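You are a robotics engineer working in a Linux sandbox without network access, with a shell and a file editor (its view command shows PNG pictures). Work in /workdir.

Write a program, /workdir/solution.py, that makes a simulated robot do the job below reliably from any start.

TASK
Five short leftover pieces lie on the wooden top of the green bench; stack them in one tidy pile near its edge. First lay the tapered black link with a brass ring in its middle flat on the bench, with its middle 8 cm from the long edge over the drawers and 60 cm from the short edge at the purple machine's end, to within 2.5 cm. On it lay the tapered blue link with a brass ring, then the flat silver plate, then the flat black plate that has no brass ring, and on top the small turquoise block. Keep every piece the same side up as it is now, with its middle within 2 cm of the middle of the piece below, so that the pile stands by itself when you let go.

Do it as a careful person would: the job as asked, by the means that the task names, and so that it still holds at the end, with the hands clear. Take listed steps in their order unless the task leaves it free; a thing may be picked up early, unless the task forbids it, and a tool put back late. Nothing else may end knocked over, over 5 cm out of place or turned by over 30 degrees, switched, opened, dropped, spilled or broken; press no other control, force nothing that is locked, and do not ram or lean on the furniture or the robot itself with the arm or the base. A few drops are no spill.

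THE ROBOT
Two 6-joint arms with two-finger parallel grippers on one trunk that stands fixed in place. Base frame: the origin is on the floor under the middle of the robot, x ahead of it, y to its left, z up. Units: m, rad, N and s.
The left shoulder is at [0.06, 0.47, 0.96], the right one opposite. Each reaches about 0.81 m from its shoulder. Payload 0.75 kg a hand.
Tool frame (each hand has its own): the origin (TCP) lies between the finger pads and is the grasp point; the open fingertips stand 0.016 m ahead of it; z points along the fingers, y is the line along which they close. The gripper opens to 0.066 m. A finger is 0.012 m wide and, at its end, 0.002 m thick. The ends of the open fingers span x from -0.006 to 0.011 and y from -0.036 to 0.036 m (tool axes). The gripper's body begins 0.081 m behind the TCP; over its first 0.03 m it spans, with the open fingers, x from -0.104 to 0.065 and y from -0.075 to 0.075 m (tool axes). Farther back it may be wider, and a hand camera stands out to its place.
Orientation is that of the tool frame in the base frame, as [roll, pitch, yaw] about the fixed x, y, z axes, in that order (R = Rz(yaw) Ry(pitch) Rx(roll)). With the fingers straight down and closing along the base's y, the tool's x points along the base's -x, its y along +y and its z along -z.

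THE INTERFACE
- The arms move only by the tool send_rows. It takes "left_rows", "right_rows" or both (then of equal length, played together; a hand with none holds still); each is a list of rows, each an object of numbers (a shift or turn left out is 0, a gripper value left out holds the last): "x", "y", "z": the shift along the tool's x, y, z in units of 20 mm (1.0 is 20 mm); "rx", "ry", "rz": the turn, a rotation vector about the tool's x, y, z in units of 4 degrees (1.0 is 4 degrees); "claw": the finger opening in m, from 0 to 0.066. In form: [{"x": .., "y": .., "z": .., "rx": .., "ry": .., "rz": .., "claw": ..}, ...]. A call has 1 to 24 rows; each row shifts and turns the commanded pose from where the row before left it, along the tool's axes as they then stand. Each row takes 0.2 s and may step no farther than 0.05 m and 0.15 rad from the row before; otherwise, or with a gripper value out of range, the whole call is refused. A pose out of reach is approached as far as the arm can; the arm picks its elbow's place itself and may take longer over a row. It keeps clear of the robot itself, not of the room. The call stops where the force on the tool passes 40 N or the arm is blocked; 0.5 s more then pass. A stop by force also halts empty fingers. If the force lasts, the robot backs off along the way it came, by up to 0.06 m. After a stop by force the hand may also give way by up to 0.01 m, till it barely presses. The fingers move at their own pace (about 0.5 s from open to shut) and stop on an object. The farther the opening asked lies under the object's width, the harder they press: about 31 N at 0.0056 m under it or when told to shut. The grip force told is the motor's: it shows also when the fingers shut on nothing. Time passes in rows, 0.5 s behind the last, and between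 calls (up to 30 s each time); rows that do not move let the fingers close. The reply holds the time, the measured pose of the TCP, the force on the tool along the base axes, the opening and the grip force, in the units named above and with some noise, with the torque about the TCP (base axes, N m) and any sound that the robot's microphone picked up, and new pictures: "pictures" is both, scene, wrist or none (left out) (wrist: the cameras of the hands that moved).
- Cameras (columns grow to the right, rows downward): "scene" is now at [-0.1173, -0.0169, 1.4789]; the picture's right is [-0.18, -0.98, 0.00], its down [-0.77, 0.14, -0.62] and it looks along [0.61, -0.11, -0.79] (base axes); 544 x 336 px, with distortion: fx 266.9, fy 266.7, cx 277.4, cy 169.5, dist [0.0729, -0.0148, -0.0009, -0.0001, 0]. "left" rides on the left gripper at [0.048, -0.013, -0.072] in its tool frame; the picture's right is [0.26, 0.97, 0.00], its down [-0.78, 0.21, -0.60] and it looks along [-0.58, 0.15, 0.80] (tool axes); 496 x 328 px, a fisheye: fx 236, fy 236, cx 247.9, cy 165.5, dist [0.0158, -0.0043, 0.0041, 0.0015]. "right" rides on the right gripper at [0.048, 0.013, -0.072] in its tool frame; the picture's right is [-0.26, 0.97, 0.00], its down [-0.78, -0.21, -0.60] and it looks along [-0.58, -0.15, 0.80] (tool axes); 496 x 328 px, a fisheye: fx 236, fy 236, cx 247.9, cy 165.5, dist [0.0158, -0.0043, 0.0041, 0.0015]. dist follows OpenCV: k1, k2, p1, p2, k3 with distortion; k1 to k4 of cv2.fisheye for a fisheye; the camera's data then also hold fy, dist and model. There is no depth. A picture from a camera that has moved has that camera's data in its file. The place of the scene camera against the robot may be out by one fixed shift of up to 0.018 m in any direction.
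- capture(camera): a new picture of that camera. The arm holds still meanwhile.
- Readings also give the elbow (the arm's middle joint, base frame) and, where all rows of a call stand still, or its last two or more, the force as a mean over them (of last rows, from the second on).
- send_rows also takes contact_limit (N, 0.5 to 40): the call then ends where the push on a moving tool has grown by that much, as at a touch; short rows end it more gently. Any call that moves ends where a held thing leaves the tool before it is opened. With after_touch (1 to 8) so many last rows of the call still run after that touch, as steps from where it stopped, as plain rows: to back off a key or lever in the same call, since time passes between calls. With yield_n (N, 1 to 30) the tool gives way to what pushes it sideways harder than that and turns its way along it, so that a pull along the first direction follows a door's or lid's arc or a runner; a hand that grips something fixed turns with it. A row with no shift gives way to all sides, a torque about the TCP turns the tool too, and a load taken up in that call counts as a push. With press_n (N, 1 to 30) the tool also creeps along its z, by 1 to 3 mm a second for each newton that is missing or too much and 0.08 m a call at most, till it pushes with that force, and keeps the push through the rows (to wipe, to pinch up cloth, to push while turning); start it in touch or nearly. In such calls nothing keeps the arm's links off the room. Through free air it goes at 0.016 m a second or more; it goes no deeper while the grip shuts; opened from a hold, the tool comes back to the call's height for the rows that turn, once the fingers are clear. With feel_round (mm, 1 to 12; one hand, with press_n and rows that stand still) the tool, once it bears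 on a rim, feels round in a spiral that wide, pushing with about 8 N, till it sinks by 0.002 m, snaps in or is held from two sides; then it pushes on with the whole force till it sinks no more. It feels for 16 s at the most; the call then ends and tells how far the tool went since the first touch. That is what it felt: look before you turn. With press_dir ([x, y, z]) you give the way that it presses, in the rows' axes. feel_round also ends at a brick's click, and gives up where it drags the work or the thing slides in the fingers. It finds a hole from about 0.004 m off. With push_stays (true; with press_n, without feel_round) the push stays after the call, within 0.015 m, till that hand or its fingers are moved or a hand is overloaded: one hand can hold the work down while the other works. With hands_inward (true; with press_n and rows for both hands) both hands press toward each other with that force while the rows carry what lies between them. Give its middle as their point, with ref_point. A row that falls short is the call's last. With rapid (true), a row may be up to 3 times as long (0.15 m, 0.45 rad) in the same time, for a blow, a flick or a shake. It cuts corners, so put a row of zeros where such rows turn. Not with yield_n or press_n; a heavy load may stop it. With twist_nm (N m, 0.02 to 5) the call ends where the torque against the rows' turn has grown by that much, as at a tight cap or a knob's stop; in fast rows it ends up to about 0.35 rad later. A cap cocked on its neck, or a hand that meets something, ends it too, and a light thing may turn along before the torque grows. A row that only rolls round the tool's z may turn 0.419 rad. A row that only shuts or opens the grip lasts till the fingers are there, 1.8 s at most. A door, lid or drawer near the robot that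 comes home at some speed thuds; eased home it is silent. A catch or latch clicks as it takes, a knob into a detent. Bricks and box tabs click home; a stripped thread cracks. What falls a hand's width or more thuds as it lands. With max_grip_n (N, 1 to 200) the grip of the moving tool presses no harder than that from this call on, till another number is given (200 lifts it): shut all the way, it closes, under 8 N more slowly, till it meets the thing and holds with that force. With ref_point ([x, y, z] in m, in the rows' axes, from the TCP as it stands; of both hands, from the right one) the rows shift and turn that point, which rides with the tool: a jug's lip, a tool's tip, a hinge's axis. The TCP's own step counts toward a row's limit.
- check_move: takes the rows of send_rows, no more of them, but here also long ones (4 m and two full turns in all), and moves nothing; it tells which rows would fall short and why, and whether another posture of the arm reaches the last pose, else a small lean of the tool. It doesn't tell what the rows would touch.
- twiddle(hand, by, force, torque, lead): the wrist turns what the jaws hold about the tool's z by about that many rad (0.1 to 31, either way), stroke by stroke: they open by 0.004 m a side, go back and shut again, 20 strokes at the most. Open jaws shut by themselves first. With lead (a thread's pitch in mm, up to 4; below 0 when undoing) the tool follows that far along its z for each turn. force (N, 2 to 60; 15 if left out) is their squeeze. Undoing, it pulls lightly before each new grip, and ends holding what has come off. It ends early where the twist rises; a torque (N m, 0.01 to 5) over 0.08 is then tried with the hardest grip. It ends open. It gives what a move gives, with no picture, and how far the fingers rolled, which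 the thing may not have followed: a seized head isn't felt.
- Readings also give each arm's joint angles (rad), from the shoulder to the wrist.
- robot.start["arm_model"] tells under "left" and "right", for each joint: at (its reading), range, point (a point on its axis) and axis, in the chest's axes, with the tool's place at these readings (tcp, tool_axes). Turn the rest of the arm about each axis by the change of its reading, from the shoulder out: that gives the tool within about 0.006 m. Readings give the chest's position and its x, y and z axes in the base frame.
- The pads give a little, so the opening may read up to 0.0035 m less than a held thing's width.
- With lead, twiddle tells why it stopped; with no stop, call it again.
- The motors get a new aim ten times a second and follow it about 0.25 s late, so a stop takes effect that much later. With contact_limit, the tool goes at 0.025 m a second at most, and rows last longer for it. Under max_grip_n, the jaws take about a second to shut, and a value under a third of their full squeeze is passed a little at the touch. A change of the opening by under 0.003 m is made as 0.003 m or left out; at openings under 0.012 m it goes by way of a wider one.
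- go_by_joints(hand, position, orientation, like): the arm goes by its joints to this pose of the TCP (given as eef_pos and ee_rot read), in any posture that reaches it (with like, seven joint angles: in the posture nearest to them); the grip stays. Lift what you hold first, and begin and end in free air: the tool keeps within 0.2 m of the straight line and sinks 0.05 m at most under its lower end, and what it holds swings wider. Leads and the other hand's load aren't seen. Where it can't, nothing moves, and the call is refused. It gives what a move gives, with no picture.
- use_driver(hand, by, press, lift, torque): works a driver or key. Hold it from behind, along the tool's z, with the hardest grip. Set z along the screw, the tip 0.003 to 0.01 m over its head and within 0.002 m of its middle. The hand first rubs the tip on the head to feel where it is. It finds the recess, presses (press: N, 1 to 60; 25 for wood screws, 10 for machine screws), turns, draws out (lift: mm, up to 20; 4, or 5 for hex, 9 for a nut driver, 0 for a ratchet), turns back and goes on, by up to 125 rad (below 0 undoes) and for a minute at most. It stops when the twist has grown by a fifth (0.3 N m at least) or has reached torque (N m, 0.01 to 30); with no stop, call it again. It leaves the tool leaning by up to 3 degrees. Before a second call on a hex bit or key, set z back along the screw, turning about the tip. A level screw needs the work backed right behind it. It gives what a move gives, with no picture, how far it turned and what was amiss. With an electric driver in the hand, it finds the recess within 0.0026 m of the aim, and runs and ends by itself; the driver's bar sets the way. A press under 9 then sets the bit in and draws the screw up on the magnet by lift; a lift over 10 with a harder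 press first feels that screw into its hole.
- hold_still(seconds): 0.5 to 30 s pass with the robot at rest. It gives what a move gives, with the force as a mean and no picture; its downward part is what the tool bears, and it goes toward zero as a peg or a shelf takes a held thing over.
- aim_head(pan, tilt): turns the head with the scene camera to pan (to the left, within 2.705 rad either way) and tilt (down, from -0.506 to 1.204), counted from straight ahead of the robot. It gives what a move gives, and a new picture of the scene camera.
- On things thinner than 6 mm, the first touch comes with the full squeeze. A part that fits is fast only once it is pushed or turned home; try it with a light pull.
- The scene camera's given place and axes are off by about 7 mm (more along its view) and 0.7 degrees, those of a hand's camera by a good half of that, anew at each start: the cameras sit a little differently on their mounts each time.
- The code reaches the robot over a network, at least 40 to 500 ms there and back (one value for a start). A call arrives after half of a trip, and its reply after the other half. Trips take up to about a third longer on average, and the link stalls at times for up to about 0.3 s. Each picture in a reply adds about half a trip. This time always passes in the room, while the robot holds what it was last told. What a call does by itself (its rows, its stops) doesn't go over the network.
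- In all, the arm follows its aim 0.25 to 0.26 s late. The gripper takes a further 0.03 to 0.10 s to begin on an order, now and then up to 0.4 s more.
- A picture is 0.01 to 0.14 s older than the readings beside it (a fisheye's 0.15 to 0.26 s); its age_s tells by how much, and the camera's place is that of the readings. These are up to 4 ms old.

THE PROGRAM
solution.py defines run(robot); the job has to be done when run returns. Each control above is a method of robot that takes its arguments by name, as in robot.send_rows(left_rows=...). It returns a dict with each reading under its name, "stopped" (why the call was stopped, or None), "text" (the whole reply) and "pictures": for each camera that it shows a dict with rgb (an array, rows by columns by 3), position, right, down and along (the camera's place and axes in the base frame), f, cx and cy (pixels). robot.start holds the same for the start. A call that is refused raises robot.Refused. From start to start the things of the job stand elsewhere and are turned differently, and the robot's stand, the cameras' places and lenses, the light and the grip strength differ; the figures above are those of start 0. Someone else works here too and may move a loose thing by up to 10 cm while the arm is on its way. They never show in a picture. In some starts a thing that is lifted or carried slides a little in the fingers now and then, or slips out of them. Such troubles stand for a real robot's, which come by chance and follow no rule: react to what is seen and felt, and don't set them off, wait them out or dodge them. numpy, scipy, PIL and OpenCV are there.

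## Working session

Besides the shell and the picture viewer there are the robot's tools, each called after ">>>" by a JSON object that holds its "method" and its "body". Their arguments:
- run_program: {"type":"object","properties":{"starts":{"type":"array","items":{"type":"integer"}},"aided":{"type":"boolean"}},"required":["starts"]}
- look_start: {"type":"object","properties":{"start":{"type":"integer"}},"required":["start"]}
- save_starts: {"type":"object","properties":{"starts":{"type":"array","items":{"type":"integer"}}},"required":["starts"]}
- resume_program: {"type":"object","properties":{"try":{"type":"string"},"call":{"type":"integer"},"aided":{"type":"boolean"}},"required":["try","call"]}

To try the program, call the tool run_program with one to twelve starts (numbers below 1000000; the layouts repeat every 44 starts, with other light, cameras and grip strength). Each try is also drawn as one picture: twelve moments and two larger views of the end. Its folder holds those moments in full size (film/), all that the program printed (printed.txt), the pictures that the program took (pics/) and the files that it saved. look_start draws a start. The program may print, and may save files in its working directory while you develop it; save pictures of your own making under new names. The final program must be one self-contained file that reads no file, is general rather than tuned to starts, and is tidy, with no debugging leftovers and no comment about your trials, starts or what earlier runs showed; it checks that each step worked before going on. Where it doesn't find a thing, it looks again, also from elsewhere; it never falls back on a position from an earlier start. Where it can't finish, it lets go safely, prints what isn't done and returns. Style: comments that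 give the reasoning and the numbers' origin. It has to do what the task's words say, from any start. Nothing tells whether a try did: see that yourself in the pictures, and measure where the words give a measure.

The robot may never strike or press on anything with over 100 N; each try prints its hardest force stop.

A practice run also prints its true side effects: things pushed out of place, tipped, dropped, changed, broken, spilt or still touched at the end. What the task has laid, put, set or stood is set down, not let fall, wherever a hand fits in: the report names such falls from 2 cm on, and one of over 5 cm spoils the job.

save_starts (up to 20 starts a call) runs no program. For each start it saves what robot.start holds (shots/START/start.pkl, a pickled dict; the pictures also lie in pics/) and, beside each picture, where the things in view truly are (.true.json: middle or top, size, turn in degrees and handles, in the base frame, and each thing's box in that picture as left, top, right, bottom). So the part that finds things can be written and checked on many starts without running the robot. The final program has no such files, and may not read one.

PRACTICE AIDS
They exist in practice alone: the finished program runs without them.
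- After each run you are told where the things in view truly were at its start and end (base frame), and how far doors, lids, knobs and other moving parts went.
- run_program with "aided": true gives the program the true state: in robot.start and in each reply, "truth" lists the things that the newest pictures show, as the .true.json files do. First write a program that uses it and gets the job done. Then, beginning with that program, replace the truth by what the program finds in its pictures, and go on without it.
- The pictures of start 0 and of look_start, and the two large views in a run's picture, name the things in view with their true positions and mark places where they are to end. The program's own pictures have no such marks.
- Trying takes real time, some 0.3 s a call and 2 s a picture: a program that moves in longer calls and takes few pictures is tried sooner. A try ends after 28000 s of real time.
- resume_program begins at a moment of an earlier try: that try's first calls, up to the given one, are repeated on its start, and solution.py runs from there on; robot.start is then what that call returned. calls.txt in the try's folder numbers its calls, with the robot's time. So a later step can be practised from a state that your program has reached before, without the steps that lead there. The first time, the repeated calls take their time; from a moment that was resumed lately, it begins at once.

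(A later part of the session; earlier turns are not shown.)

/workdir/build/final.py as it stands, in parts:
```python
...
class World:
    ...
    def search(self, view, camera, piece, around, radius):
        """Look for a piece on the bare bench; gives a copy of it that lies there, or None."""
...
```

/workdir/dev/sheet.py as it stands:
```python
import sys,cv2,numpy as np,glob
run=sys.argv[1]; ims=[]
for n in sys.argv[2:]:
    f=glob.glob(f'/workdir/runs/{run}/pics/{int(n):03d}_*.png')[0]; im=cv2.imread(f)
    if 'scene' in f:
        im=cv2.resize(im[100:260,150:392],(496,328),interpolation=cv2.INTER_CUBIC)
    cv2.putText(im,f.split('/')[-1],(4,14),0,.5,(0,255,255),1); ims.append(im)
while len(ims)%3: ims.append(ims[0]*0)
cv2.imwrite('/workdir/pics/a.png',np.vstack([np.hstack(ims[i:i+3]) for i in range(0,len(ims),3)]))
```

>>> {"method": "run_program", "body": {"starts": [733,735,736,737,738,739,740,741,742,743,746,704]}}

```text
start 733: the program ran to its end; ended at 421 s after 219 calls; force stops 0; side effects: none; picture: runs/040_start733/film.png
truly, at the start (base frame, m): rocker link middle [0.355, -0.132, 0.908], turned 90.0 degrees; wheel bench middle [0.594, 0.05, 0.45], turned -90.0 degrees; rocker link middle [0.325, 0.075, 0.908], turned 90.0 degrees; brake adapter middle [0.332, -0.396, 0.905], turned 90.0 degrees; brake adapter middle [0.411, 0.228, 0.905], turned -180.0 degrees; hose block middle [0.538, -0.135, 0.91], turned 90.0 degrees; spoke tension meter middle [0.35, 0.389, 0.91], turned -90.0 degrees; rotor feeler middle [0.664, -0.075, 0.995], slid to 0.0 (shut 0.0, open 0.02); gauge needle middle [0.672, -0.055, 1.07], turned to 135.0 degrees (shut 0.0, open 270.0); spoke clamp jaw middle [0.472, -0.53, 0.965],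 slid to 0.0 (shut 0.0, open 0.034); wheel bench upper right drawer middle [0.491, -0.314, 0.714], slid to 0.0 (shut 0.0, open 0.38); spoke clamp lever middle [0.54, -0.53, 1.002], turned to 0.0 degrees (shut 0.0, open 60.0); rotor on the gauge middle [0.747, -0.133, 1.05], turned to 0.0 degrees (shut 0.0, open 360.0); rag middle [0.68, -0.347, 0.903], its own corners [[0.749, -0.417, 0.906], [0.751, -0.279, 0.905], [0.612, -0.276, 0.903], [0.61, -0.415, 0.904]], 100% lying open
truly, at the end (base frame, m): rocker link middle [0.33, -0.146, 0.908], turned 89.0 degrees; wheel bench middle [0.594, 0.05, 0.45], turned -90.0 degrees; rocker link middle [0.331, -0.142, 0.924], turned 89.0 degrees; brake adapter middle [0.33, -0.144, 0.937], turned 89.0 degrees; brake adapter middle [0.332, -0.145, 0.947], turned 90.0 degrees; hose block middle [0.333, -0.144, 0.962], turned 89.0 degrees; spoke threader crank middle [0.5, -0.703, 0.944], turned to 0.0 degrees (shut 0.0, open 360.0); spoke clamp jaw middle [0.472, -0.53, 0.965], slid to 0.0 (shut 0.0, open 0.034); thread rolling die middle [0.514, -0.604, 0.962], turned to 0.0 degrees (shut 0.0, open 360.0); spoke clamp lever middle [0.54, -0.53, 1.002], turned to 0.0 degrees (shut 0.0, open 60.0); spoke tension meter middle [0.35, 0.389, 0.91], turned -90.0 degrees
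truly, parts that move: rotor feeler slides from 0 (shut) to 20 (open) mm: 0 at the start, 0 to 0 on the way, 0 at the end; gauge needle turns from 0 (shut) to 270 (open) degrees: 135 at the start, 135 to 135 on the way, 135 at the end; spoke clamp jaw slides from 0 (shut) to 34 (open) mm: 0 at the start, 0 to 0 on the way, 0 at the end; wheel bench upper right drawer slides from 0 (shut) to 380 (open) mm: 0 at the start, 0 to 0 on the way, 0 at the end; spoke clamp lever turns from 0 (shut) to 60 (open) degrees: 0 at the start, 0 to 0 on the way, 0 at the end; rotor on the gauge turns from 0 (shut) to 360 (open) degrees: 0 at the start, 0 to 0 on the way, 0 at the end; rim feeler slides from 0 (shut) to 20 (open) mm: 0 at the start, 0 to 0 on the way, 0 at the end; gauge needle turns from 0 (shut) to 270 (open) degrees: 135 at the start, 135 to 135 on the way, 135 at the end
Setback: the silver plate isn't where it was
The pile stands.

start 735: the program ran to its end; ended at 496 s after 235 calls; force stops 0; side effects: none; picture: runs/040_start735/film.png
truly, at the start (base frame, m): rocker link middle [0.462, -0.035, 0.908], turned 90.0 degrees; wheel bench middle [0.694, 0.25, 0.45], turned -90.0 degrees; rocker link middle [0.469, 0.175, 0.908], turned 90.0 degrees; brake adapter middle [0.516, -0.152, 0.905], turned 90.0 degrees; brake adapter middle [0.492, 0.316, 0.905], turned -180.0 degrees; hose block middle [0.581, 0.103, 0.91], turned 90.0 degrees; spoke threader crank middle [0.6, -0.503, 0.944], turned to 0.0 degrees (shut 0.0, open 360.0); thread rolling die middle [0.614, -0.404, 0.962], turned to 0.0 degrees (shut 0.0, open 360.0); spoke tension meter middle [0.45, 0.581, 0.91], turned -90.0 degrees; spoke clamp jaw middle [0.572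, -0.33, 0.965], slid to 0.0 (shut 0.0, open 0.034); gauge needle middle [0.772, 0.145, 1.07], turned to 135.0 degrees (shut 0.0, open 270.0); rotor feeler middle [0.764, 0.125, 0.995], slid to 0.0 (shut 0.0, open 0.02); spoke clamp lever middle [0.64, -0.33, 1.002], turned to 0.0 degrees (shut 0.0, open 60.0)
truly, at the end (base frame, m): rocker link middle [0.433, 0.054, 0.908], turned 90.0 degrees; wheel bench middle [0.694, 0.25, 0.45], turned -90.0 degrees; rocker link middle [0.434, 0.053, 0.924], turned 90.0 degrees; brake adapter middle [0.434, 0.056, 0.937], turned 90.0 degrees; brake adapter middle [0.435, 0.057, 0.947], turned -90.0 degrees; hose block middle [0.437, 0.055, 0.962], turned 90.0 degrees; red spoke key middle [0.45, 0.75, 0.904], turned -70.0 degrees; spoke tension meter middle [0.45, 0.581, 0.91], turned -90.0 degrees; rim feeler middle [0.638, 0.83, 1.09], slid to 0.0 (shut 0.0, open 0.02)
truly, parts that move: spoke threader crank turns from 0 (shut) to 360 (open) degrees: 0 at the start, 0 to 0 on the way, 0 at the end; thread rolling die turns from 0 (shut) to 360 (open) degrees: 0 at the start, 0 to 0 on the way, 0 at the end; spoke clamp jaw slides from 0 (shut) to 34 (open) mm: 0 at the start, 0 to 0 on the way, 0 at the end; gauge needle turns from 0 (shut) to 270 (open) degrees: 135 at the start, 135 to 135 on the way, 135 at the end; rotor feeler slides from 0 (shut) to 20 (open) mm: 0 at the start, 0 to 0 on the way, 0 at the end; spoke clamp lever turns from 0 (shut) to 60 (open) degrees: 0 at the start, 0 to 0 on the way, 0 at the end; rim feeler slides from 0 (shut) to 20 (open) mm: 0 at the start, 0 to 0 on the way, 0 at the end; wheel bench upper right drawer slides from 0 (shut) to 380 (open) mm: 0 at the start, 0 to 0 on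 the way, 0 at the end
The pile stands.

start 736: the program ran to its end; ended at 464 s after 225 calls; force stops 0; side effects: none; picture: runs/040_start736/film.png
truly, at the start (base frame, m): rocker link middle [0.347, -0.002, 0.908], turned 90.0 degrees; wheel bench middle [0.594, 0.25, 0.45], turned -90.0 degrees; rocker link middle [0.463, 0.062, 0.908], turned 90.0 degrees; brake adapter middle [0.435, -0.119, 0.905], turned 90.0 degrees; brake adapter middle [0.446, 0.382, 0.905], turned -180.0 degrees; hose block middle [0.613, 0.161, 0.91], turned 90.0 degrees; gauge needle middle [0.672, 0.145, 1.07], turned to 135.0 degrees (shut 0.0, open 270.0); rotor feeler middle [0.664, 0.125, 0.995], slid to 0.0 (shut 0.0, open 0.02); spoke clamp jaw middle [0.472, -0.33, 0.965], slid to 0.0 (shut 0.0, open 0.034); spoke tension meter middle [0.46, 0.55, 0.91], turned -90.0 degrees; wheel bench upper right drawer middle [0.491, -0.114, 0.714], slid to 0.0 (shut 0.0, open 0.38); rotor on the gauge middle [0.747, 0.067, 1.05], turned to 0.0 degrees (shut 0.0, open 360.0); rag middle [0.68, -0.147, 0.903], its own corners [[0.749, -0.216, 0.906], [0.751, -0.079, 0.905], [0.613, -0.076, 0.903], [0.61, -0.215, 0.904]], 100% lying open
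truly, at the end (base frame, m): rocker link middle [0.332, 0.047, 0.908], turned 90.0 degrees; wheel bench middle [0.594, 0.25, 0.45], turned -90.0 degrees; rocker link middle [0.332, 0.044, 0.924], turned 89.0 degrees; brake adapter middle [0.331, 0.044, 0.937], turned 89.0 degrees; brake adapter middle [0.332, 0.043, 0.947], turned -91.0 degrees; hose block middle [0.333, 0.04, 0.962], turned 89.0 degrees; red spoke key middle [0.35, 0.75, 0.904], turned -70.0 degrees; rim feeler middle [0.538, 0.83, 1.09], slid to 0.0 (shut 0.0, open 0.02); spoke tension meter middle [0.46, 0.55, 0.91], turned -90.0 degrees; spoke threader crank middle [0.5, -0.503, 0.944], turned to 0.0 degrees (shut 0.0, open 360.0); thread rolling die middle [0.515, -0.404, 0.962], turned to 0.0 degrees (shut 0.0, open 360.0)
truly, parts that move: gauge needle turns from 0 (shut) to 270 (open) degrees: 135 at the start, 135 to 135 on the way, 135 at the end; rotor feeler slides from 0 (shut) to 20 (open) mm: 0 at the start, 0 to 0 on the way, 0 at the end; spoke clamp jaw slides from 0 (shut) to 34 (open) mm: 0 at the start, 0 to 0 on the way, 0 at the end; wheel bench upper right drawer slides from 0 (shut) to 380 (open) mm: 0 at the start, 0 to 0 on the way, 0 at the end; rotor on the gauge turns from 0 (shut) to 360 (open) degrees: 0 at the start, 0 to 0 on the way, 0 at the end; spoke threader crank turns from 0 (shut) to 360 (open) degrees: 0 at the start, 0 to 0 on the way, 0 at the end; thread rolling die turns from 0 (shut) to 360 (open) degrees: 0 at the start, 0 to 0 on the way, 0 at the end; rim feeler slides from 0 (shut) to 20 (open) mm: 0 at the start, 0 to 0 on the way, 0 at the end
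The pile stands.

start 737: the program ran to its end; ended at 524 s after 219 calls; force stops 0; side effects: none; picture: runs/040_start737/film.png
truly, at the start (base frame, m): rocker link middle [0.484, 0.153, 0.908], turned 90.0 degrees; wheel bench middle [0.694, 0.3, 0.45], turned -90.0 degrees; rocker link middle [0.544, 0.302, 0.908], turned 90.0 degrees; brake adapter middle [0.453, -0.134, 0.905], turned 90.0 degrees; brake adapter middle [0.408, 0.427, 0.905], turned -180.0 degrees; hose block middle [0.63, 0.205, 0.91], turned 90.0 degrees; spoke tension meter middle [0.45, 0.623, 0.91], turned -90.0 degrees; spoke clamp jaw middle [0.572, -0.28, 0.965], slid to 0.0 (shut 0.0, open 0.034); red spoke key middle [0.45, 0.8, 0.904], turned -70.0 degrees; spoke clamp lever middle [0.64, -0.28, 1.002], turned to 0.0 degrees (shut 0.0, open 60.0)
truly, at the end (base frame, m): rocker link middle [0.434, 0.097, 0.908], turned 90.0 degrees; wheel bench middle [0.694, 0.3, 0.45], turned -90.0 degrees; rocker link middle [0.433, 0.095, 0.924], turned 90.0 degrees; brake adapter middle [0.434, 0.095, 0.937], turned 91.0 degrees; brake adapter middle [0.435, 0.094, 0.947], turned -89.0 degrees; hose block middle [0.438, 0.096, 0.962], turned 92.0 degrees; spoke tension meter middle [0.45, 0.623, 0.91], turned -90.0 degrees; red spoke key middle [0.45, 0.8, 0.904], turned -70.0 degrees; rim feeler middle [0.638, 0.88, 1.09], slid to 0.0 (shut 0.0, open 0.02)
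truly, parts that move: spoke clamp jaw slides from 0 (shut) to 34 (open) mm: 0 at the start, 0 to 0 on the way, 0 at the end; spoke clamp lever turns from 0 (shut) to 60 (open) degrees: 0 at the start, 0 to 0 on the way, 0 at the end; spoke threader crank turns from 0 (shut) to 360 (open) degrees: 0 at the start, 0 to 0 on the way, 0 at the end; rim feeler slides from 0 (shut) to 20 (open) mm: 0 at the start, 0 to 0 on the way, 0 at the end; rotor feeler slides from 0 (shut) to 20 (open) mm: 0 at the start, 0 to 0 on the way, 0 at the end; rotor on the gauge turns from 0 (shut) to 360 (open) degrees: 0 at the start, 0 to 0 on the way, 0 at the end; wheel bench upper right drawer slides from 0 (shut) to 380 (open) mm: 0 at the start, 0 to 0 on the way, 0 at the end; wheel bench lower right drawer slides from 0 (shut) to 380 (open) mm: 0 at the start, 0 to 0 on the way, 0 at the end
The pile stands.

start 738: the program ran to its end; ended at 681 s after 313 calls; force stops 0; side effects: none; picture: runs/040_start738/film.png
truly, at the start (base frame, m): rocker link middle [0.375, -0.04, 0.908], turned 90.0 degrees; wheel bench middle [0.644, 0.2, 0.45], turned -90.0 degrees; rocker link middle [0.358, 0.176, 0.908], turned 90.0 degrees; brake adapter middle [0.488, -0.359, 0.905], turned 90.0 degrees; brake adapter middle [0.536, 0.327, 0.905], turned -180.0 degrees; hose block middle [0.605, -0.077, 0.91], turned 90.0 degrees; spoke clamp jaw middle [0.522, -0.38, 0.965], slid to 0.0 (shut 0.0, open 0.034); gauge needle middle [0.722, 0.095, 1.07], turned to 135.0 degrees (shut 0.0, open 270.0); spoke tension meter middle [0.487, 0.5, 0.91], turned -90.0 degrees; rotor feeler middle [0.714, 0.075, 0.995], slid to 0.0 (shut 0.0, open 0.02); spoke clamp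 lever middle [0.59, -0.38, 1.002], turned to 0.0 degrees (shut 0.0, open 60.0)
truly, at the end (base frame, m): rocker link middle [0.383, 0.001, 0.908], turned 90.0 degrees; wheel bench middle [0.644, 0.2, 0.45], turned -90.0 degrees; rocker link middle [0.382, 0.001, 0.924], turned 89.0 degrees; brake adapter middle [0.383, 0.001, 0.937], turned 90.0 degrees; brake adapter middle [0.382, 0.0, 0.947], turned 89.0 degrees; hose block middle [0.383, 0.002, 0.962], turned 89.0 degrees; red spoke key middle [0.4, 0.7, 0.904], turned -70.0 degrees; rim feeler middle [0.588, 0.78, 1.09], slid to 0.0 (shut 0.0, open 0.02); spoke threader crank middle [0.55, -0.553, 0.944], turned to 0.0 degrees (shut 0.0, open 360.0); spoke tension meter middle [0.487, 0.5, 0.91], turned -90.0 degrees; thread rolling die middle [0.565, -0.454, 0.962], turned to 0.0 degrees (shut 0.0, open 360.0)
truly, parts that move: spoke clamp jaw slides from 0 (shut) to 34 (open) mm: 0 at the start, 0 to 0 on the way, 0 at the end; gauge needle turns from 0 (shut) to 270 (open) degrees: 135 at the start, 135 to 135 on the way, 135 at the end; rotor feeler slides from 0 (shut) to 20 (open) mm: 0 at the start, 0 to 0 on the way, 0 at the end; spoke clamp lever turns from 0 (shut) to 60 (open) degrees: 0 at the start, 0 to 0 on the way, 0 at the end; rim feeler slides from 0 (shut) to 20 (open) mm: 0 at the start, 0 to 0 on the way, 0 at the end; spoke threader crank turns from 0 (shut) to 360 (open) degrees: 0 at the start, 0 to 0 on the way, 0 at the end; thread rolling die turns from 0 (shut) to 360 (open) degrees: 0 at the start, 0 to 0 on the way, 0 at the end; rotor on the gauge turns from 0 (shut) to 360 (open) degrees: 0 at the start, 0 to 0 on the way, 0 at the end
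The pile stands.

start 739: the program ran to its end; ended at 402 s after 220 calls; force stops 3, the hardest at 40 N; side effects: none; picture: runs/040_start739/film.png
truly, at the start (base frame, m): rocker link middle [0.503, -0.023, 0.908], turned 90.0 degrees; wheel bench middle [0.644, 0.25, 0.45], turned -90.0 degrees; rocker link middle [0.473, 0.149, 0.908], turned 90.0 degrees; brake adapter middle [0.341, -0.056, 0.905], turned 90.0 degrees; brake adapter middle [0.39, 0.439, 0.905], turned -180.0 degrees; hose block middle [0.592, 0.129, 0.91], turned 90.0 degrees; spoke threader crank middle [0.55, -0.503, 0.944], turned to 0.0 degrees (shut 0.0, open 360.0); gauge needle middle [0.722, 0.145, 1.07], turned to 135.0 degrees (shut 0.0, open 270.0); rotor feeler middle [0.714, 0.125, 0.995], slid to 0.0 (shut 0.0, open 0.02); spoke clamp jaw middle [0.522, -0.33, 0.965], slid to 0.0 (shut 0.0, open 0.034); spoke clamp lever middle [0.59, -0.33, 1.002], turned to 0.0 degrees (shut 0.0, open 60.0); spoke tension meter middle [0.4, 0.642, 0.91], turned -90.0 degrees
truly, at the end (base frame, m): rocker link middle [0.384, 0.05, 0.908], turned 91.0 degrees; wheel bench middle [0.644, 0.25, 0.45], turned -90.0 degrees; rocker link middle [0.384, 0.049, 0.924], turned 90.0 degrees; brake adapter middle [0.387, 0.045, 0.937], turned 92.0 degrees; brake adapter middle [0.39, 0.045, 0.947], turned -88.0 degrees; hose block middle [0.389, 0.042, 0.962], turned 91.0 degrees; spoke tension meter middle [0.4, 0.642, 0.91], turned -90.0 degrees; red spoke key middle [0.4, 0.75, 0.904], turned -70.0 degrees; rim feeler middle [0.588, 0.83, 1.09], slid to 0.0 (shut 0.0, open 0.02); spoke threader crank middle [0.55, -0.503, 0.944], turned to 0.0 degrees (shut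 0.0, open 360.0)
truly, parts that move: spoke threader crank turns from 0 (shut) to 360 (open) degrees: 0 at the start, 0 to 0 on the way, 0 at the end; gauge needle turns from 0 (shut) to 270 (open) degrees: 135 at the start, 135 to 135 on the way, 135 at the end; rotor feeler slides from 0 (shut) to 20 (open) mm: 0 at the start, 0 to 0 on the way, 0 at the end; spoke clamp jaw slides from 0 (shut) to 34 (open) mm: 0 at the start, 0 to 0 on the way, 0 at the end; spoke clamp lever turns from 0 (shut) to 60 (open) degrees: 0 at the start, 0 to 0 on the way, 0 at the end; rim feeler slides from 0 (shut) to 20 (open) mm: 0 at the start, 0 to 0 on the way, 0 at the end; rotor on the gauge turns from 0 (shut) to 360 (open) degrees: 0 at the start, 0 to 0 on the way, 0 at the end; wheel bench upper right drawer slides from 0 (shut) to 380 (open) mm: 0 at the start, 0 to 0 on the way, 0 at the end
The pile stands.

start 740: the program ran to its end; ended at 528 s after 278 calls; force stops 0; side effects: none; picture: runs/040_start740/film.png
truly, at the start (base frame, m): rocker link middle [0.379, -0.032, 0.908], turned 90.0 degrees; wheel bench middle [0.644, 0.3, 0.45], turned -90.0 degrees; rocker link middle [0.505, 0.095, 0.908], turned 90.0 degrees; brake adapter middle [0.465, -0.151, 0.905], turned 90.0 degrees; brake adapter middle [0.517, 0.237, 0.905], turned -180.0 degrees; hose block middle [0.602, 0.046, 0.91], turned 90.0 degrees; spoke clamp jaw middle [0.522, -0.28, 0.965], slid to 0.0 (shut 0.0, open 0.034); spoke clamp lever middle [0.59, -0.28, 1.002], turned to 0.0 degrees (shut 0.0, open 60.0); wheel bench upper right drawer middle [0.541, -0.064, 0.714], slid to 0.0 (shut 0.0, open 0.38)
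truly, at the end (base frame, m): rocker link middle [0.384, 0.1, 0.908], turned 90.0 degrees; wheel bench middle [0.644, 0.3, 0.45], turned -90.0 degrees; rocker link middle [0.386, 0.098, 0.924], turned 91.0 degrees; brake adapter middle [0.387, 0.095, 0.937], turned 91.0 degrees; brake adapter middle [0.388, 0.095, 0.947], turned -89.0 degrees; hose block middle [0.386, 0.097, 0.962], turned 90.0 degrees; red spoke key middle [0.4, 0.8, 0.904], turned -70.0 degrees; spoke tension meter middle [0.466, 0.6, 0.91], turned -90.0 degrees; rim feeler middle [0.588, 0.88, 1.09], slid to 0.0 (shut 0.0, open 0.02); spoke threader crank middle [0.55, -0.453, 0.944], turned to 0.0 degrees (shut 0.0, open 360.0)
truly, parts that move: spoke clamp jaw slides from 0 (shut) to 34 (open) mm: 0 at the start, 0 to 0 on the way, 0 at the end; spoke clamp lever turns from 0 (shut) to 60 (open) degrees: 0 at the start, 0 to 0 on the way, 0 at the end; wheel bench upper right drawer slides from 0 (shut) to 380 (open) mm: 0 at the start, 0 to 0 on the way, 0 at the end; rim feeler slides from 0 (shut) to 20 (open) mm: 0 at the start, 0 to 0 on the way, 0 at the end; gauge needle turns from 0 (shut) to 270 (open) degrees: 135 at the start, 135 to 135 on the way, 135 at the end; spoke threader crank turns from 0 (shut) to 360 (open) degrees: 0 at the start, 0 to 0 on the way, 0 at the end; rotor feeler slides from 0 (shut) to 20 (open) mm: 0 at the start, 0 to 0 on the way, 0 at the end; thread rolling die turns from 0 (shut) to 360 (open) degrees: 0 at the start, 0 to 0 on the way, 0 at the end
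Setback: stopped in row 1 (left hand): the held thing left the tool; the commanded pose is now the measured one
The pile stands.

start 741: the program ran to its end; ended at 624 s after 279 calls; force stops 0; side effects: none; picture: runs/040_start741/film.png
truly, at the start (base frame, m): rocker link middle [0.302, 0.051, 0.908], turned 90.0 degrees; wheel bench middle [0.594, 0.25, 0.45], turned -90.0 degrees; rocker link middle [0.442, 0.21, 0.908], turned 90.0 degrees; brake adapter middle [0.342, -0.225, 0.905], turned 90.0 degrees; brake adapter middle [0.487, 0.329, 0.905], turned -180.0 degrees; hose block middle [0.607, 0.123, 0.91], turned 90.0 degrees; spoke clamp jaw middle [0.472, -0.33, 0.965], slid to 0.0 (shut 0.0, open 0.034); spoke tension meter middle [0.391, 0.55, 0.91], turned -90.0 degrees; gauge needle middle [0.672, 0.145, 1.07], turned to 135.0 degrees (shut 0.0, open 270.0); spoke clamp lever middle [0.54, -0.33, 1.002], turned to 0.0 degrees (shut 0.0, open 60.0); rotor feeler middle [0.664, 0.125, 0.995], slid to 0.0 (shut 0.0, open 0.02); wheel bench upper right drawer middle [0.491, -0.114, 0.714], slid to 0.0 (shut 0.0, open 0.38); thread rolling die middle [0.514, -0.404, 0.962], turned to 0.0 degrees (shut 0.0, open 360.0); rag middle [0.68, -0.147, 0.903], its own corners [[0.749, -0.217, 0.906], [0.751, -0.079, 0.905], [0.612, -0.076, 0.903], [0.61, -0.215, 0.904]], 100% lying open
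truly, at the end (base frame, m): rocker link middle [0.334, 0.05, 0.908], turned 93.0 degrees; wheel bench middle [0.594, 0.25, 0.45], turned -90.0 degrees; rocker link middle [0.334, 0.05, 0.924], turned 93.0 degrees; brake adapter middle [0.334, 0.052, 0.937], turned 94.0 degrees; brake adapter middle [0.333, 0.053, 0.947], turned 94.0 degrees; hose block middle [0.333, 0.054, 0.962], turned 94.0 degrees; red spoke key middle [0.35, 0.75, 0.904], turned -70.0 degrees; spoke tension meter middle [0.391, 0.55, 0.91], turned -90.0 degrees; rim feeler middle [0.538, 0.83, 1.09], slid to 0.0 (shut 0.0, open 0.02); spoke threader crank middle [0.5, -0.503, 0.944], turned to 0.0 degrees (shut 0.0, open 360.0)
truly, parts that move: spoke clamp jaw slides from 0 (shut) to 34 (open) mm: 0 at the start, 0 to 0 on the way, 0 at the end; gauge needle turns from 0 (shut) to 270 (open) degrees: 135 at the start, 135 to 135 on the way, 135 at the end; spoke clamp lever turns from 0 (shut) to 60 (open) degrees: 0 at the start, 0 to 0 on the way, 0 at the end; rotor feeler slides from 0 (shut) to 20 (open) mm: 0 at the start, 0 to 0 on the way, 0 at the end; wheel bench upper right drawer slides from 0 (shut) to 380 (open) mm: 0 at the start, 0 to 0 on the way, 0 at the end; thread rolling die turns from 0 (shut) to 360 (open) degrees: 0 at the start, 0 to 0 on the way, 0 at the end; rim feeler slides from 0 (shut) to 20 (open) mm: 0 at the start, 0 to 0 on the way, 0 at the end; spoke threader crank turns from 0 (shut) to 360 (open) degrees: 0 at the start, 0 to 0 on the way, 0 at the end
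Setback: no clear way for the turquoise block
Setback: no clear way for the turquoise block
The pile stands.

start 742: the program ran to its end; ended at 394 s after 208 calls; force stops 0; side effects: none; picture: runs/040_start742/film.png
truly, at the start (base frame, m): rocker link middle [0.478, -0.058, 0.908], turned 90.0 degrees; wheel bench middle [0.644, 0.2, 0.45], turned -90.0 degrees; rocker link middle [0.421, 0.158, 0.908], turned 90.0 degrees; brake adapter middle [0.386, -0.142, 0.905], turned 90.0 degrees; brake adapter middle [0.494, 0.205, 0.905], turned -180.0 degrees; hose block middle [0.611, 0.035, 0.91], turned 90.0 degrees; spoke threader crank middle [0.55, -0.553, 0.944], turned to 0.0 degrees (shut 0.0, open 360.0); thread rolling die middle [0.564, -0.454, 0.962], turned to 0.0 degrees (shut 0.0, open 360.0); spoke clamp jaw middle [0.522, -0.38, 0.965], slid to 0.0 (shut 0.0, open 0.034); spoke clamp lever middle [0.59, -0.38, 1.002], turned to 0.0 degrees (shut 0.0, open 60.0); gauge needle middle [0.722, 0.095, 1.07], turned to 135.0 degrees (shut 0.0, open 270.0); rotor feeler middle [0.714, 0.075, 0.995], slid to 0.0 (shut 0.0, open 0.02)
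truly, at the end (base frame, m): rocker link middle [0.383, 0.002, 0.908], turned 90.0 degrees; wheel bench middle [0.644, 0.2, 0.45], turned -90.0 degrees; rocker link middle [0.383, 0.0, 0.924], turned 90.0 degrees; brake adapter middle [0.383, 0.002, 0.937], turned 91.0 degrees; brake adapter middle [0.385, 0.002, 0.947], turned 91.0 degrees; hose block middle [0.386, 0.005, 0.962], turned 91.0 degrees; red spoke key middle [0.4, 0.7, 0.904], turned -70.0 degrees; spoke tension meter middle [0.4, 0.563, 0.91], turned -90.0 degrees; rim feeler middle [0.588, 0.78, 1.09], slid to 0.0 (shut 0.0, open 0.02); gauge needle middle [0.597, 0.78, 1.167], turned to 135.0 degrees (shut 0.0, open 270.0); spoke threader crank middle [0.55, -0.553, 0.944], turned to 0.0 degrees (shut 0.0, open 360.0)
truly, parts that move: spoke threader crank turns from 0 (shut) to 360 (open) degrees: 0 at the start, 0 to 0 on the way, 0 at the end; thread rolling die turns from 0 (shut) to 360 (open) degrees: 0 at the start, 0 to 0 on the way, 0 at the end; spoke clamp jaw slides from 0 (shut) to 34 (open) mm: 0 at the start, 0 to 0 on the way, 0 at the end; spoke clamp lever turns from 0 (shut) to 60 (open) degrees: 0 at the start, 0 to 0 on the way, 0 at the end; gauge needle turns from 0 (shut) to 270 (open) degrees: 135 at the start, 135 to 135 on the way, 135 at the end; rotor feeler slides from 0 (shut) to 20 (open) mm: 0 at the start, 0 to 0 on the way, 0 at the end; rim feeler slides from 0 (shut) to 20 (open) mm: 0 at the start, 0 to 0 on the way, 0 at the end; rotor on the gauge turns from 0 (shut) to 360 (open) degrees: 0 at the start, 0 to 0 on the way, 0 at the end
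The pile stands.

start 743: the program ran to its end; ended at 597 s after 306 calls; force stops 0; side effects: none; picture: runs/040_start743/film.png
truly, at the start (base frame, m): rocker link middle [0.508, -0.103, 0.908], turned 90.0 degrees; wheel bench middle [0.694, 0.15, 0.45], turned -90.0 degrees; rocker link middle [0.417, 0.139, 0.908], turned 90.0 degrees; brake adapter middle [0.522, -0.329, 0.905], turned 90.0 degrees; brake adapter middle [0.493, 0.181, 0.905], turned -180.0 degrees; hose block middle [0.639, -0.135, 0.91], turned 90.0 degrees; spoke threader crank middle [0.6, -0.603, 0.944], turned to 0.0 degrees (shut 0.0, open 360.0); spoke clamp jaw middle [0.572, -0.43, 0.965], slid to 0.0 (shut 0.0, open 0.034)
truly, at the end (base frame, m): rocker link middle [0.433, -0.048, 0.908], turned 90.0 degrees; wheel bench middle [0.694, 0.15, 0.45], turned -90.0 degrees; rocker link middle [0.434, -0.05, 0.924], turned 90.0 degrees; brake adapter middle [0.433, -0.05, 0.937], turned 91.0 degrees; brake adapter middle [0.435, -0.05, 0.947], turned 91.0 degrees; hose block middle [0.435, -0.048, 0.962], turned 91.0 degrees; red spoke key middle [0.45, 0.65, 0.904], turned -70.0 degrees; rim feeler middle [0.638, 0.73, 1.09], slid to 0.0 (shut 0.0, open 0.02); spoke threader crank middle [0.6, -0.603, 0.944], turned to 0.0 degrees (shut 0.0, open 360.0); spoke tension meter middle [0.532, 0.45, 0.91], turned -90.0 degrees
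truly, parts that move: spoke threader crank turns from 0 (shut) to 360 (open) degrees: 0 at the start, 0 to 0 on the way, 0 at the end; spoke clamp jaw slides from 0 (shut) to 34 (open) mm: 0 at the start, 0 to 0 on the way, 0 at the end; rim feeler slides from 0 (shut) to 20 (open) mm: 0 at the start, 0 to 0 on the way, 0 at the end; spoke clamp lever turns from 0 (shut) to 60 (open) degrees: 0 at the start, 0 to 0 on the way, 0 at the end; thread rolling die turns from 0 (shut) to 360 (open) degrees: 0 at the start, 0 to 0 on the way, 0 at the end; rotor feeler slides from 0 (shut) to 20 (open) mm: 0 at the start, 0 to 0 on the way, 0 at the end; rotor on the gauge turns from 0 (shut) to 360 (open) degrees: 0 at the start, 0 to 0 on the way, 0 at the end; wheel bench upper right drawer slides from 0 (shut) to 380 (open) mm: 0 at the start, 0 to 0 on the way, 0 at the end
The pile stands.

start 746: the program ran to its end; ended at 541 s after 247 calls; force stops 0; side effects: none; picture: runs/040_start746/film.png
truly, at the start (base frame, m): rocker link middle [0.524, -0.093, 0.908], turned 90.0 degrees; wheel bench middle [0.694, 0.25, 0.45], turned -90.0 degrees; rocker link middle [0.436, 0.209, 0.908], turned 90.0 degrees; brake adapter middle [0.413, -0.222, 0.905], turned 90.0 degrees; brake adapter middle [0.461, 0.298, 0.905], turned -180.0 degrees; hose block middle [0.563, 0.077, 0.91], turned 90.0 degrees; spoke threader crank middle [0.6, -0.503, 0.944], turned to 0.0 degrees (shut 0.0, open 360.0); thread rolling die middle [0.614, -0.404, 0.962], turned to 0.0 degrees (shut 0.0, open 360.0); spoke clamp jaw middle [0.572, -0.33, 0.965], slid to 0.0 (shut 0.0, open 0.034)
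truly, at the end (base frame, m): rocker link middle [0.433, 0.054, 0.908], turned 90.0 degrees; wheel bench middle [0.694, 0.25, 0.45], turned -90.0 degrees; rocker link middle [0.432, 0.052, 0.924], turned 90.0 degrees; brake adapter middle [0.433, 0.054, 0.937], turned 89.0 degrees; brake adapter middle [0.433, 0.053, 0.947], turned -91.0 degrees; hose block middle [0.437, 0.052, 0.962], turned 90.0 degrees; red spoke key middle [0.45, 0.75, 0.904], turned -70.0 degrees; spoke tension meter middle [0.45, 0.586, 0.91], turned -90.0 degrees; rim feeler middle [0.638, 0.83, 1.09], slid to 0.0 (shut 0.0, open 0.02)
truly, parts that move: spoke threader crank turns from 0 (shut) to 360 (open) degrees: 0 at the start, 0 to 0 on the way, 0 at the end; thread rolling die turns from 0 (shut) to 360 (open) degrees: 0 at the start, 0 to 0 on the way, 0 at the end; spoke clamp jaw slides from 0 (shut) to 34 (open) mm: 0 at the start, 0 to 0 on the way, 0 at the end; rim feeler slides from 0 (shut) to 20 (open) mm: 0 at the start, 0 to 0 on the way, 0 at the end; spoke clamp lever turns from 0 (shut) to 60 (open) degrees: 0 at the start, 0 to 0 on the way, 0 at the end; rotor feeler slides from 0 (shut) to 20 (open) mm: 0 at the start, 0 to 0 on the way, 0 at the end; wheel bench upper right drawer slides from 0 (shut) to 380 (open) mm: 0 at the start, 0 to 0 on the way, 0 at the end; rotor on the gauge turns from 0 (shut) to 360 (open) degrees: 0 at the start, 0 to 0 on the way, 0 at the end
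Setback: the black link isn't where it was
The pile stands.

start 704: the program ran to its end; ended at 529 s after 307 calls; force stops 0; side effects: none; picture: runs/040_start704/film.png
truly, at the start (base frame, m): rocker link middle [0.523, -0.029, 0.908], turned 90.0 degrees; wheel bench middle [0.694, 0.2, 0.45], turned -90.0 degrees; rocker link middle [0.531, 0.23, 0.908], turned 90.0 degrees; brake adapter middle [0.428, -0.197, 0.905], turned 90.0 degrees; brake adapter middle [0.499, 0.4, 0.905], turned -180.0 degrees; hose block middle [0.553, 0.083, 0.91], turned 90.0 degrees; spoke threader crank middle [0.6, -0.553, 0.944], turned to 0.0 degrees (shut 0.0, open 360.0); thread rolling die middle [0.614, -0.454, 0.962], turned to 0.0 degrees (shut 0.0, open 360.0); spoke clamp jaw middle [0.572, -0.38, 0.965], slid to 0.0 (shut 0.0, open 0.034); spoke clamp lever middle [0.64, -0.38, 1.002], turned to 0.0 degrees (shut 0.0, open 60.0)
truly, at the end (base frame, m): rocker link middle [0.436, 0.002, 0.908], turned 91.0 degrees; wheel bench middle [0.694, 0.2, 0.45], turned -90.0 degrees; rocker link middle [0.438, 0.001, 0.924], turned 93.0 degrees; brake adapter middle [0.443, 0.001, 0.937], turned 96.0 degrees; brake adapter middle [0.443, 0.004, 0.947], turned 96.0 degrees; hose block middle [0.446, 0.001, 0.962], turned 97.0 degrees; red spoke key middle [0.45, 0.7, 0.904], turned -70.0 degrees; spoke tension meter middle [0.45, 0.597, 0.91], turned -90.0 degrees; rim feeler middle [0.638, 0.78, 1.09], slid to 0.0 (shut 0.0, open 0.02); spoke threader crank middle [0.6, -0.553, 0.944], turned to 0.0 degrees (shut 0.0, open 360.0)
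truly, parts that move: spoke threader crank turns from 0 (shut) to 360 (open) degrees: 0 at the start, 0 to 0 on the way, 0 at the end; thread rolling die turns from 0 (shut) to 360 (open) degrees: 0 at the start, 0 to 0 on the way, 0 at the end; spoke clamp jaw slides from 0 (shut) to 34 (open) mm: 0 at the start, 0 to 0 on the way, 0 at the end; spoke clamp lever turns from 0 (shut) to 60 (open) degrees: 0 at the start, 0 to 0 on the way, 0 at the end; rim feeler slides from 0 (shut) to 20 (open) mm: 0 at the start, 0 to 0 on the way, 0 at the end; rotor feeler slides from 0 (shut) to 20 (open) mm: 0 at the start, 0 to 0 on the way, 0 at the end; rotor on the gauge turns from 0 (shut) to 360 (open) degrees: 0 at the start, 0 to 0 on the way, 0 at the end; wheel bench upper right drawer slides from 0 (shut) to 380 (open) mm: 0 at the start, 0 to 0 on the way, 0 at the end
Setback: the left hand is held up
Setback: stopped in row 1 (right hand): the held thing left the tool; the commanded pose is now the measured one
Setback: stopped in row 6 (left hand): the held thing left the tool; the commanded pose is now the measured one
The pile stands.
```

```bash
cd /workdir && cmp solution.py build/final.py && cmp solution.py runs/040_start704/solution.py && echo same && ls runs/040_start704/film && python - <<'EOF'
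import numpy as np
# bench centre, then the five true middles at the end (from the run's report)
R = {
733: ((.594,.05), [(.33,-.146),(.331,-.142),(.33,-.144),(.332,-.145),(.333,-.144)]),
735: ((.694,.25), [(.433,.054),(.434,.053),(.434,.056),(.435,.057),(.437,.055)]),
736: ((.594,.25), [(.332,.047),(.332,.044),(.331,.044),(.332,.043),(.333,.04)]),
737: ((.694,.3), [(.434,.097),(.433,.095),(.434,.095),(.435,.094),(.438,.096)]),
738: ((.644,.2), [(.383,.001),(.382,.001),(.383,.001),(.382,0),(.383,.002)]),
739: ((.644,.25), [(.384,.05),(.384,.049),(.387,.045),(.39,.045),(.389,.042)]),
740: ((.644,.3), [(.384,.1),(.386,.098),(.387,.095),(.388,.095),(.386,.097)]),
741: ((.594,.25), [(.334,.05),(.334,.05),(.334,.052),(.333,.053),(.333,.054)]),
742: ((.644,.2), [(.383,.002),(.383,0),(.383,.002),(.385,.002),(.386,.005)]),
743: ((.694,.15), [(.433,-.048),(.434,-.05),(.433,-.05),(.435,-.05),(.435,-.048)]),
746: ((.694,.25), [(.433,.054),(.432,.052),(.433,.054),(.433,.053),(.437,.052)]),
704: ((.694,.2), [(.436,.002),(.438,.001),(.443,.001),(.443,.004),(.446,.001)]),
}
for k,(b,p) in R.items():
    p=np.array(p); g=np.array(b)-(.264,.2)
    print(k, 'goal miss %.1f mm'%(1e3*np.linalg.norm(p[0]-g)), 'worst layer %.1f mm'%(1e3*np.linalg.norm(np.diff(p,axis=0),axis=1).max()))
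EOF
```

```text
same
00_0s.png
01_25s.png
02_59s.png
03_81s.png
04_104s.png
05_150s.png
06_188s.png
07_252s.png
08_308s.png
09_379s.png
10_503s.png
11_529s.png
733 goal miss 4.0 mm worst layer 4.1 mm
735 goal miss 5.0 mm worst layer 3.0 mm
736 goal miss 3.6 mm worst layer 3.2 mm
737 goal miss 5.0 mm worst layer 3.6 mm
738 goal miss 3.2 mm worst layer 2.2 mm
739 goal miss 4.0 mm worst layer 5.0 mm
740 goal miss 4.0 mm worst layer 3.2 mm
741 goal miss 4.0 mm worst layer 2.0 mm
742 goal miss 3.6 mm worst layer 3.2 mm
743 goal miss 3.6 mm worst layer 2.2 mm
746 goal miss 5.0 mm worst layer 4.1 mm
704 goal miss 6.3 mm worst layer 5.0 mm
```

```bash
cd /workdir && python - <<'EOF'
import cv2,glob,numpy as np,re
ims=[]
for n in [733,735,736,737,738,739,740,741,742,743,746,704]:
    fs=sorted(glob.glob(f'runs/040_start{n}/pics/*_scene.png'),key=lambda f:int(re.search(r'/(\d+)_scene',f).group(1)))
    im=cv2.imread(fs[-1]); b,g,r=[im[...,i].astype(int) for i in range(3)]
    m=(b-r>70)&(g-r>50); m[:120]=0; m[:,:200]=0; m[:,350:]=0
    y,x=[int(np.median(v)) for v in np.nonzero(m)]
    c=cv2.resize(im[y-18:y+32,x-32:x+32],None,fx=6,fy=6,interpolation=cv2.INTER_CUBIC)
    cv2.putText(c,str(n),(4,18),0,.6,(0,0,255),2); ims.append(c)
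cv2.imwrite('pics/ends040.png',np.vstack([np.hstack(ims[i:i+4]) for i in range(0,12,4)]))
EOF
```

```text
(no output)
```

View /workdir/pics/ends040.png

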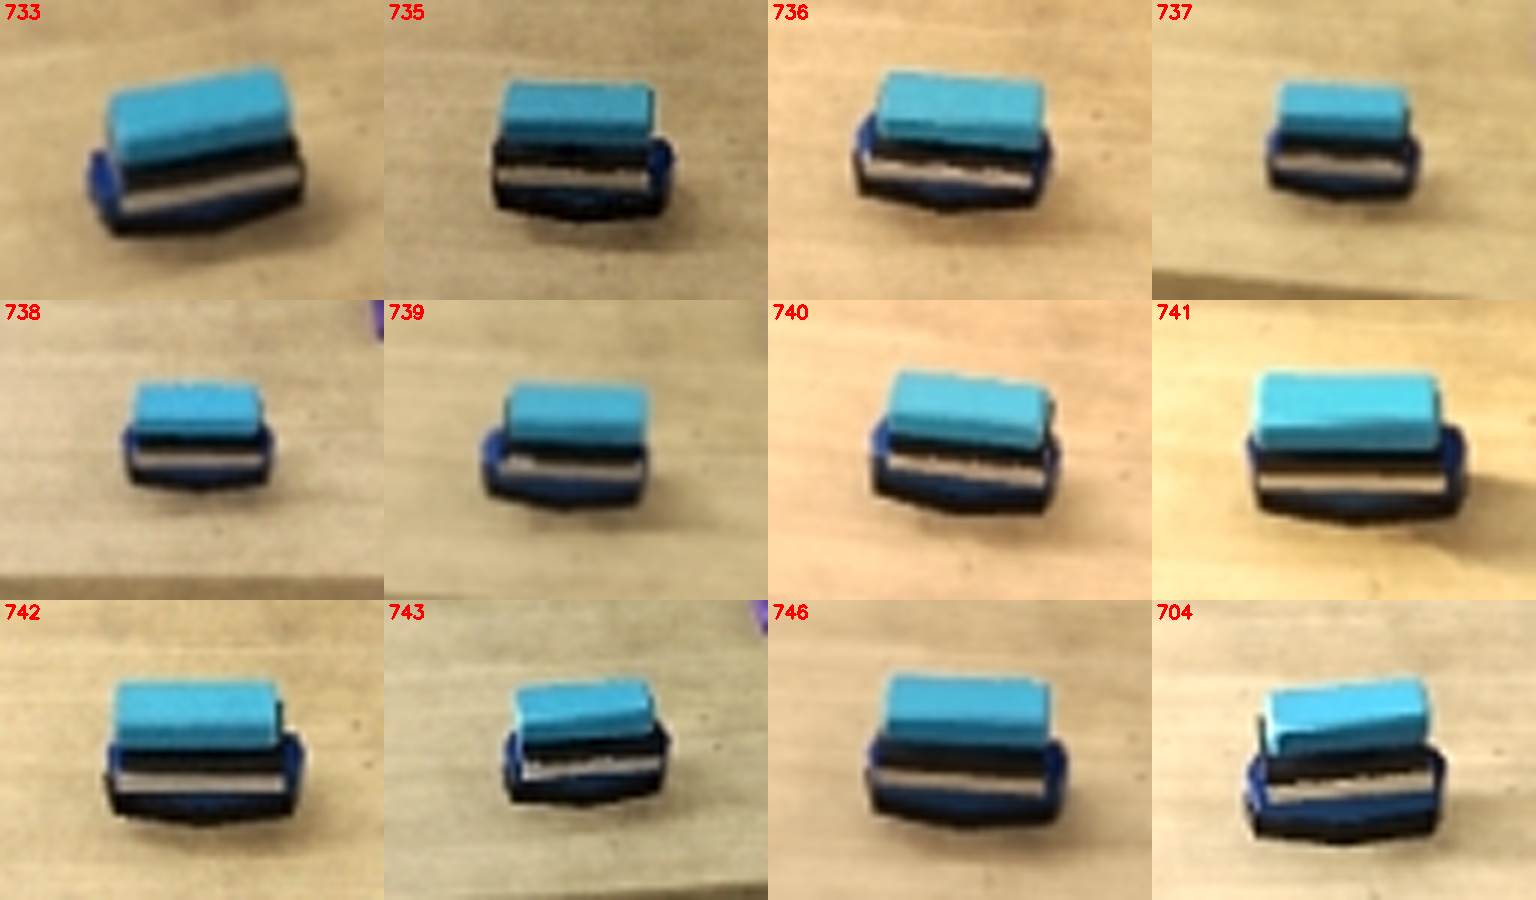

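```bash
cd /workdir && for n in 704 740 741; do echo $n; ls runs/040_start$n/pics | grep png | sort -n | sed 's/.png//' | tr '\n' ' '; echo; done
```

```text
704
000_left 000_right 000_scene 007_left 015_right 016_scene 017_scene 018_scene 028_right 031_right 040_right 047_right 051_right 057_right 061_right 069_scene 077_left 079_left 086_left 091_left 094_left 098_left 102_left 110_left 113_left 127_left 134_scene 141_left 143_left 150_left 157_left 160_left 163_left 173_left 176_left 183_scene 190_right 192_right 195_right 199_right 203_right 207_right 211_right 219_scene 226_left 229_left 232_left 245_left 251_scene 256_left 258_left 262_left 266_left 269_left 275_left 282_left 291_left 298_scene 305_left 309_left 317_left 322_left 325_left 328_left 337_left 340_left 346_scene 
740
000_left 000_right 000_scene 008_left 017_right 018_scene 019_scene 020_scene 029_left 032_left 035_left 040_left 044_left 050_left 054_left 062_scene 071_left 076_left 084_left 089_left 092_left 096_left 102_left 106_left 113_scene 120_right 123_right 127_right 132_right 136_right 141_right 145_right 152_scene 159_left 161_left 166_left 175_left 178_left 182_left 187_left 191_left 198_scene 205_left 208_left 212_left 216_left 221_left 227_scene 236_left 238_left 244_left 253_left 256_left 259_left 265_left 270_left 276_scene 282_left 284_left 287_left 295_left 299_left 302_left 307_left 310_left 316_scene 
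741
000_left 000_right 000_scene 007_left 018_right 019_scene 020_scene 021_scene 030_left 032_left 036_left 041_left 045_left 056_left 060_left 068_scene 076_left 078_left 082_left 087_left 091_left 094_left 100_left 104_left 111_scene 118_right 120_right 124_right 129_right 133_right 136_right 142_right 146_right 153_scene 159_left 161_left 164_left 169_left 172_left 175_left 181_left 184_left 191_scene 197_left 199_left 205_left 209_left 210_left 220_left 225_scene 232_left 234_left 237_left 242_left 243_left 252_left 259_scene 266_left 268_left 276_left 282_scene 288_left 291_left 294_left 298_left 301_left 304_left 309_left 312_left 319_scene 
```

View /workdir/runs/040_start704/film.png

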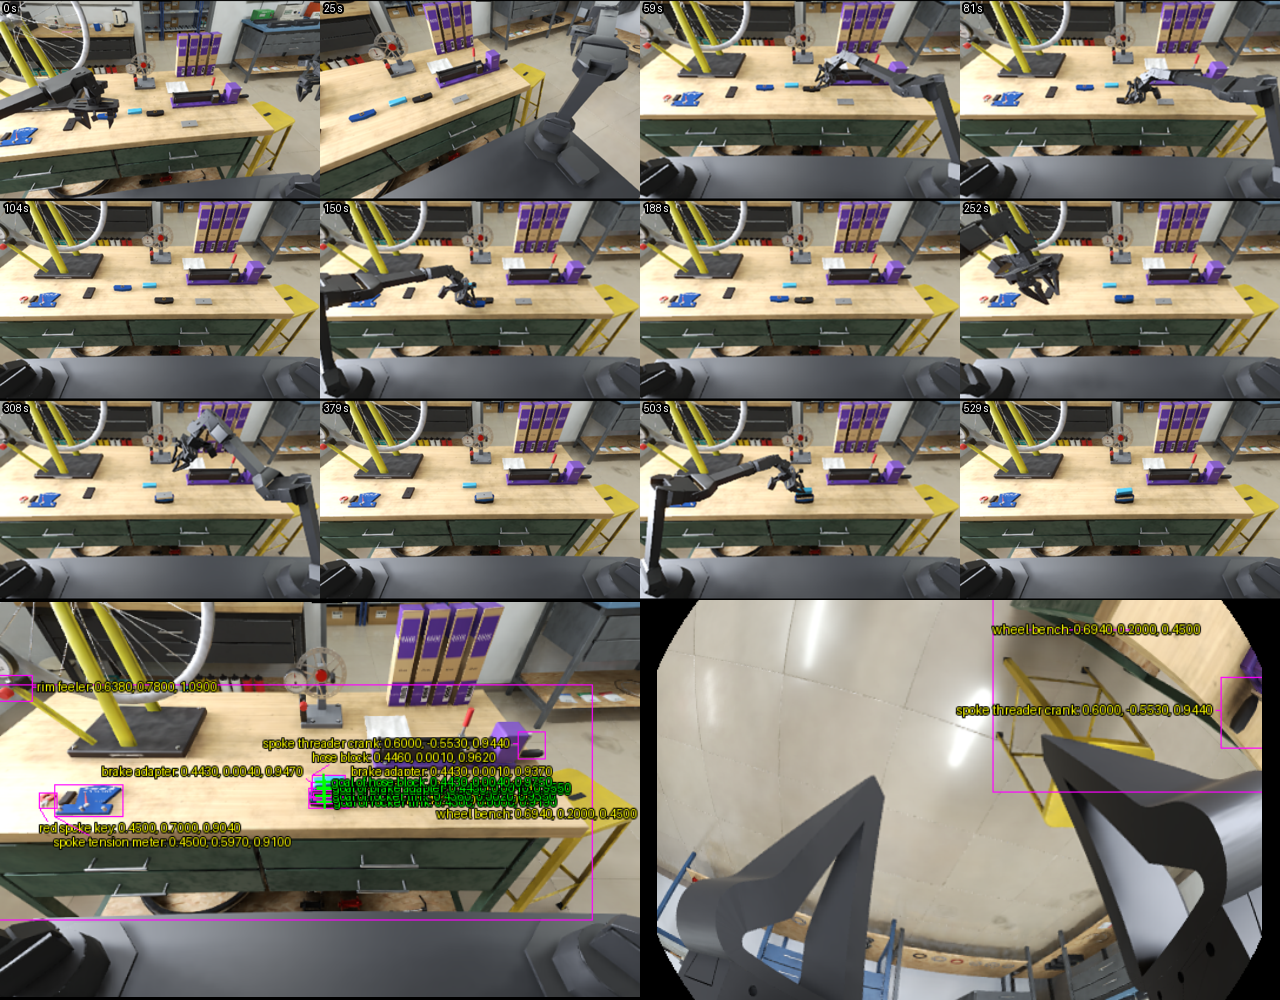

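```bash
cd /workdir && export PYTHONPATH=$PYTHONPATH:dev && python dev/sheet.py 040_start704 94 98 102 110 113 127 203 207 211 232 245 251 && cp pics/a.png pics/s704.png && python dev/sheet.py 040_start740 216 221 227 && cp pics/a.png pics/t1.png && python dev/sheet.py 040_start741 209 210 220 242 243 252 && python -c "
import cv2,numpy as np
cv2.imwrite('pics/s740_741.png',np.vstack([cv2.imread('pics/t1.png'),cv2.imread('pics/a.png')]))"
```

```text
(no output)
```

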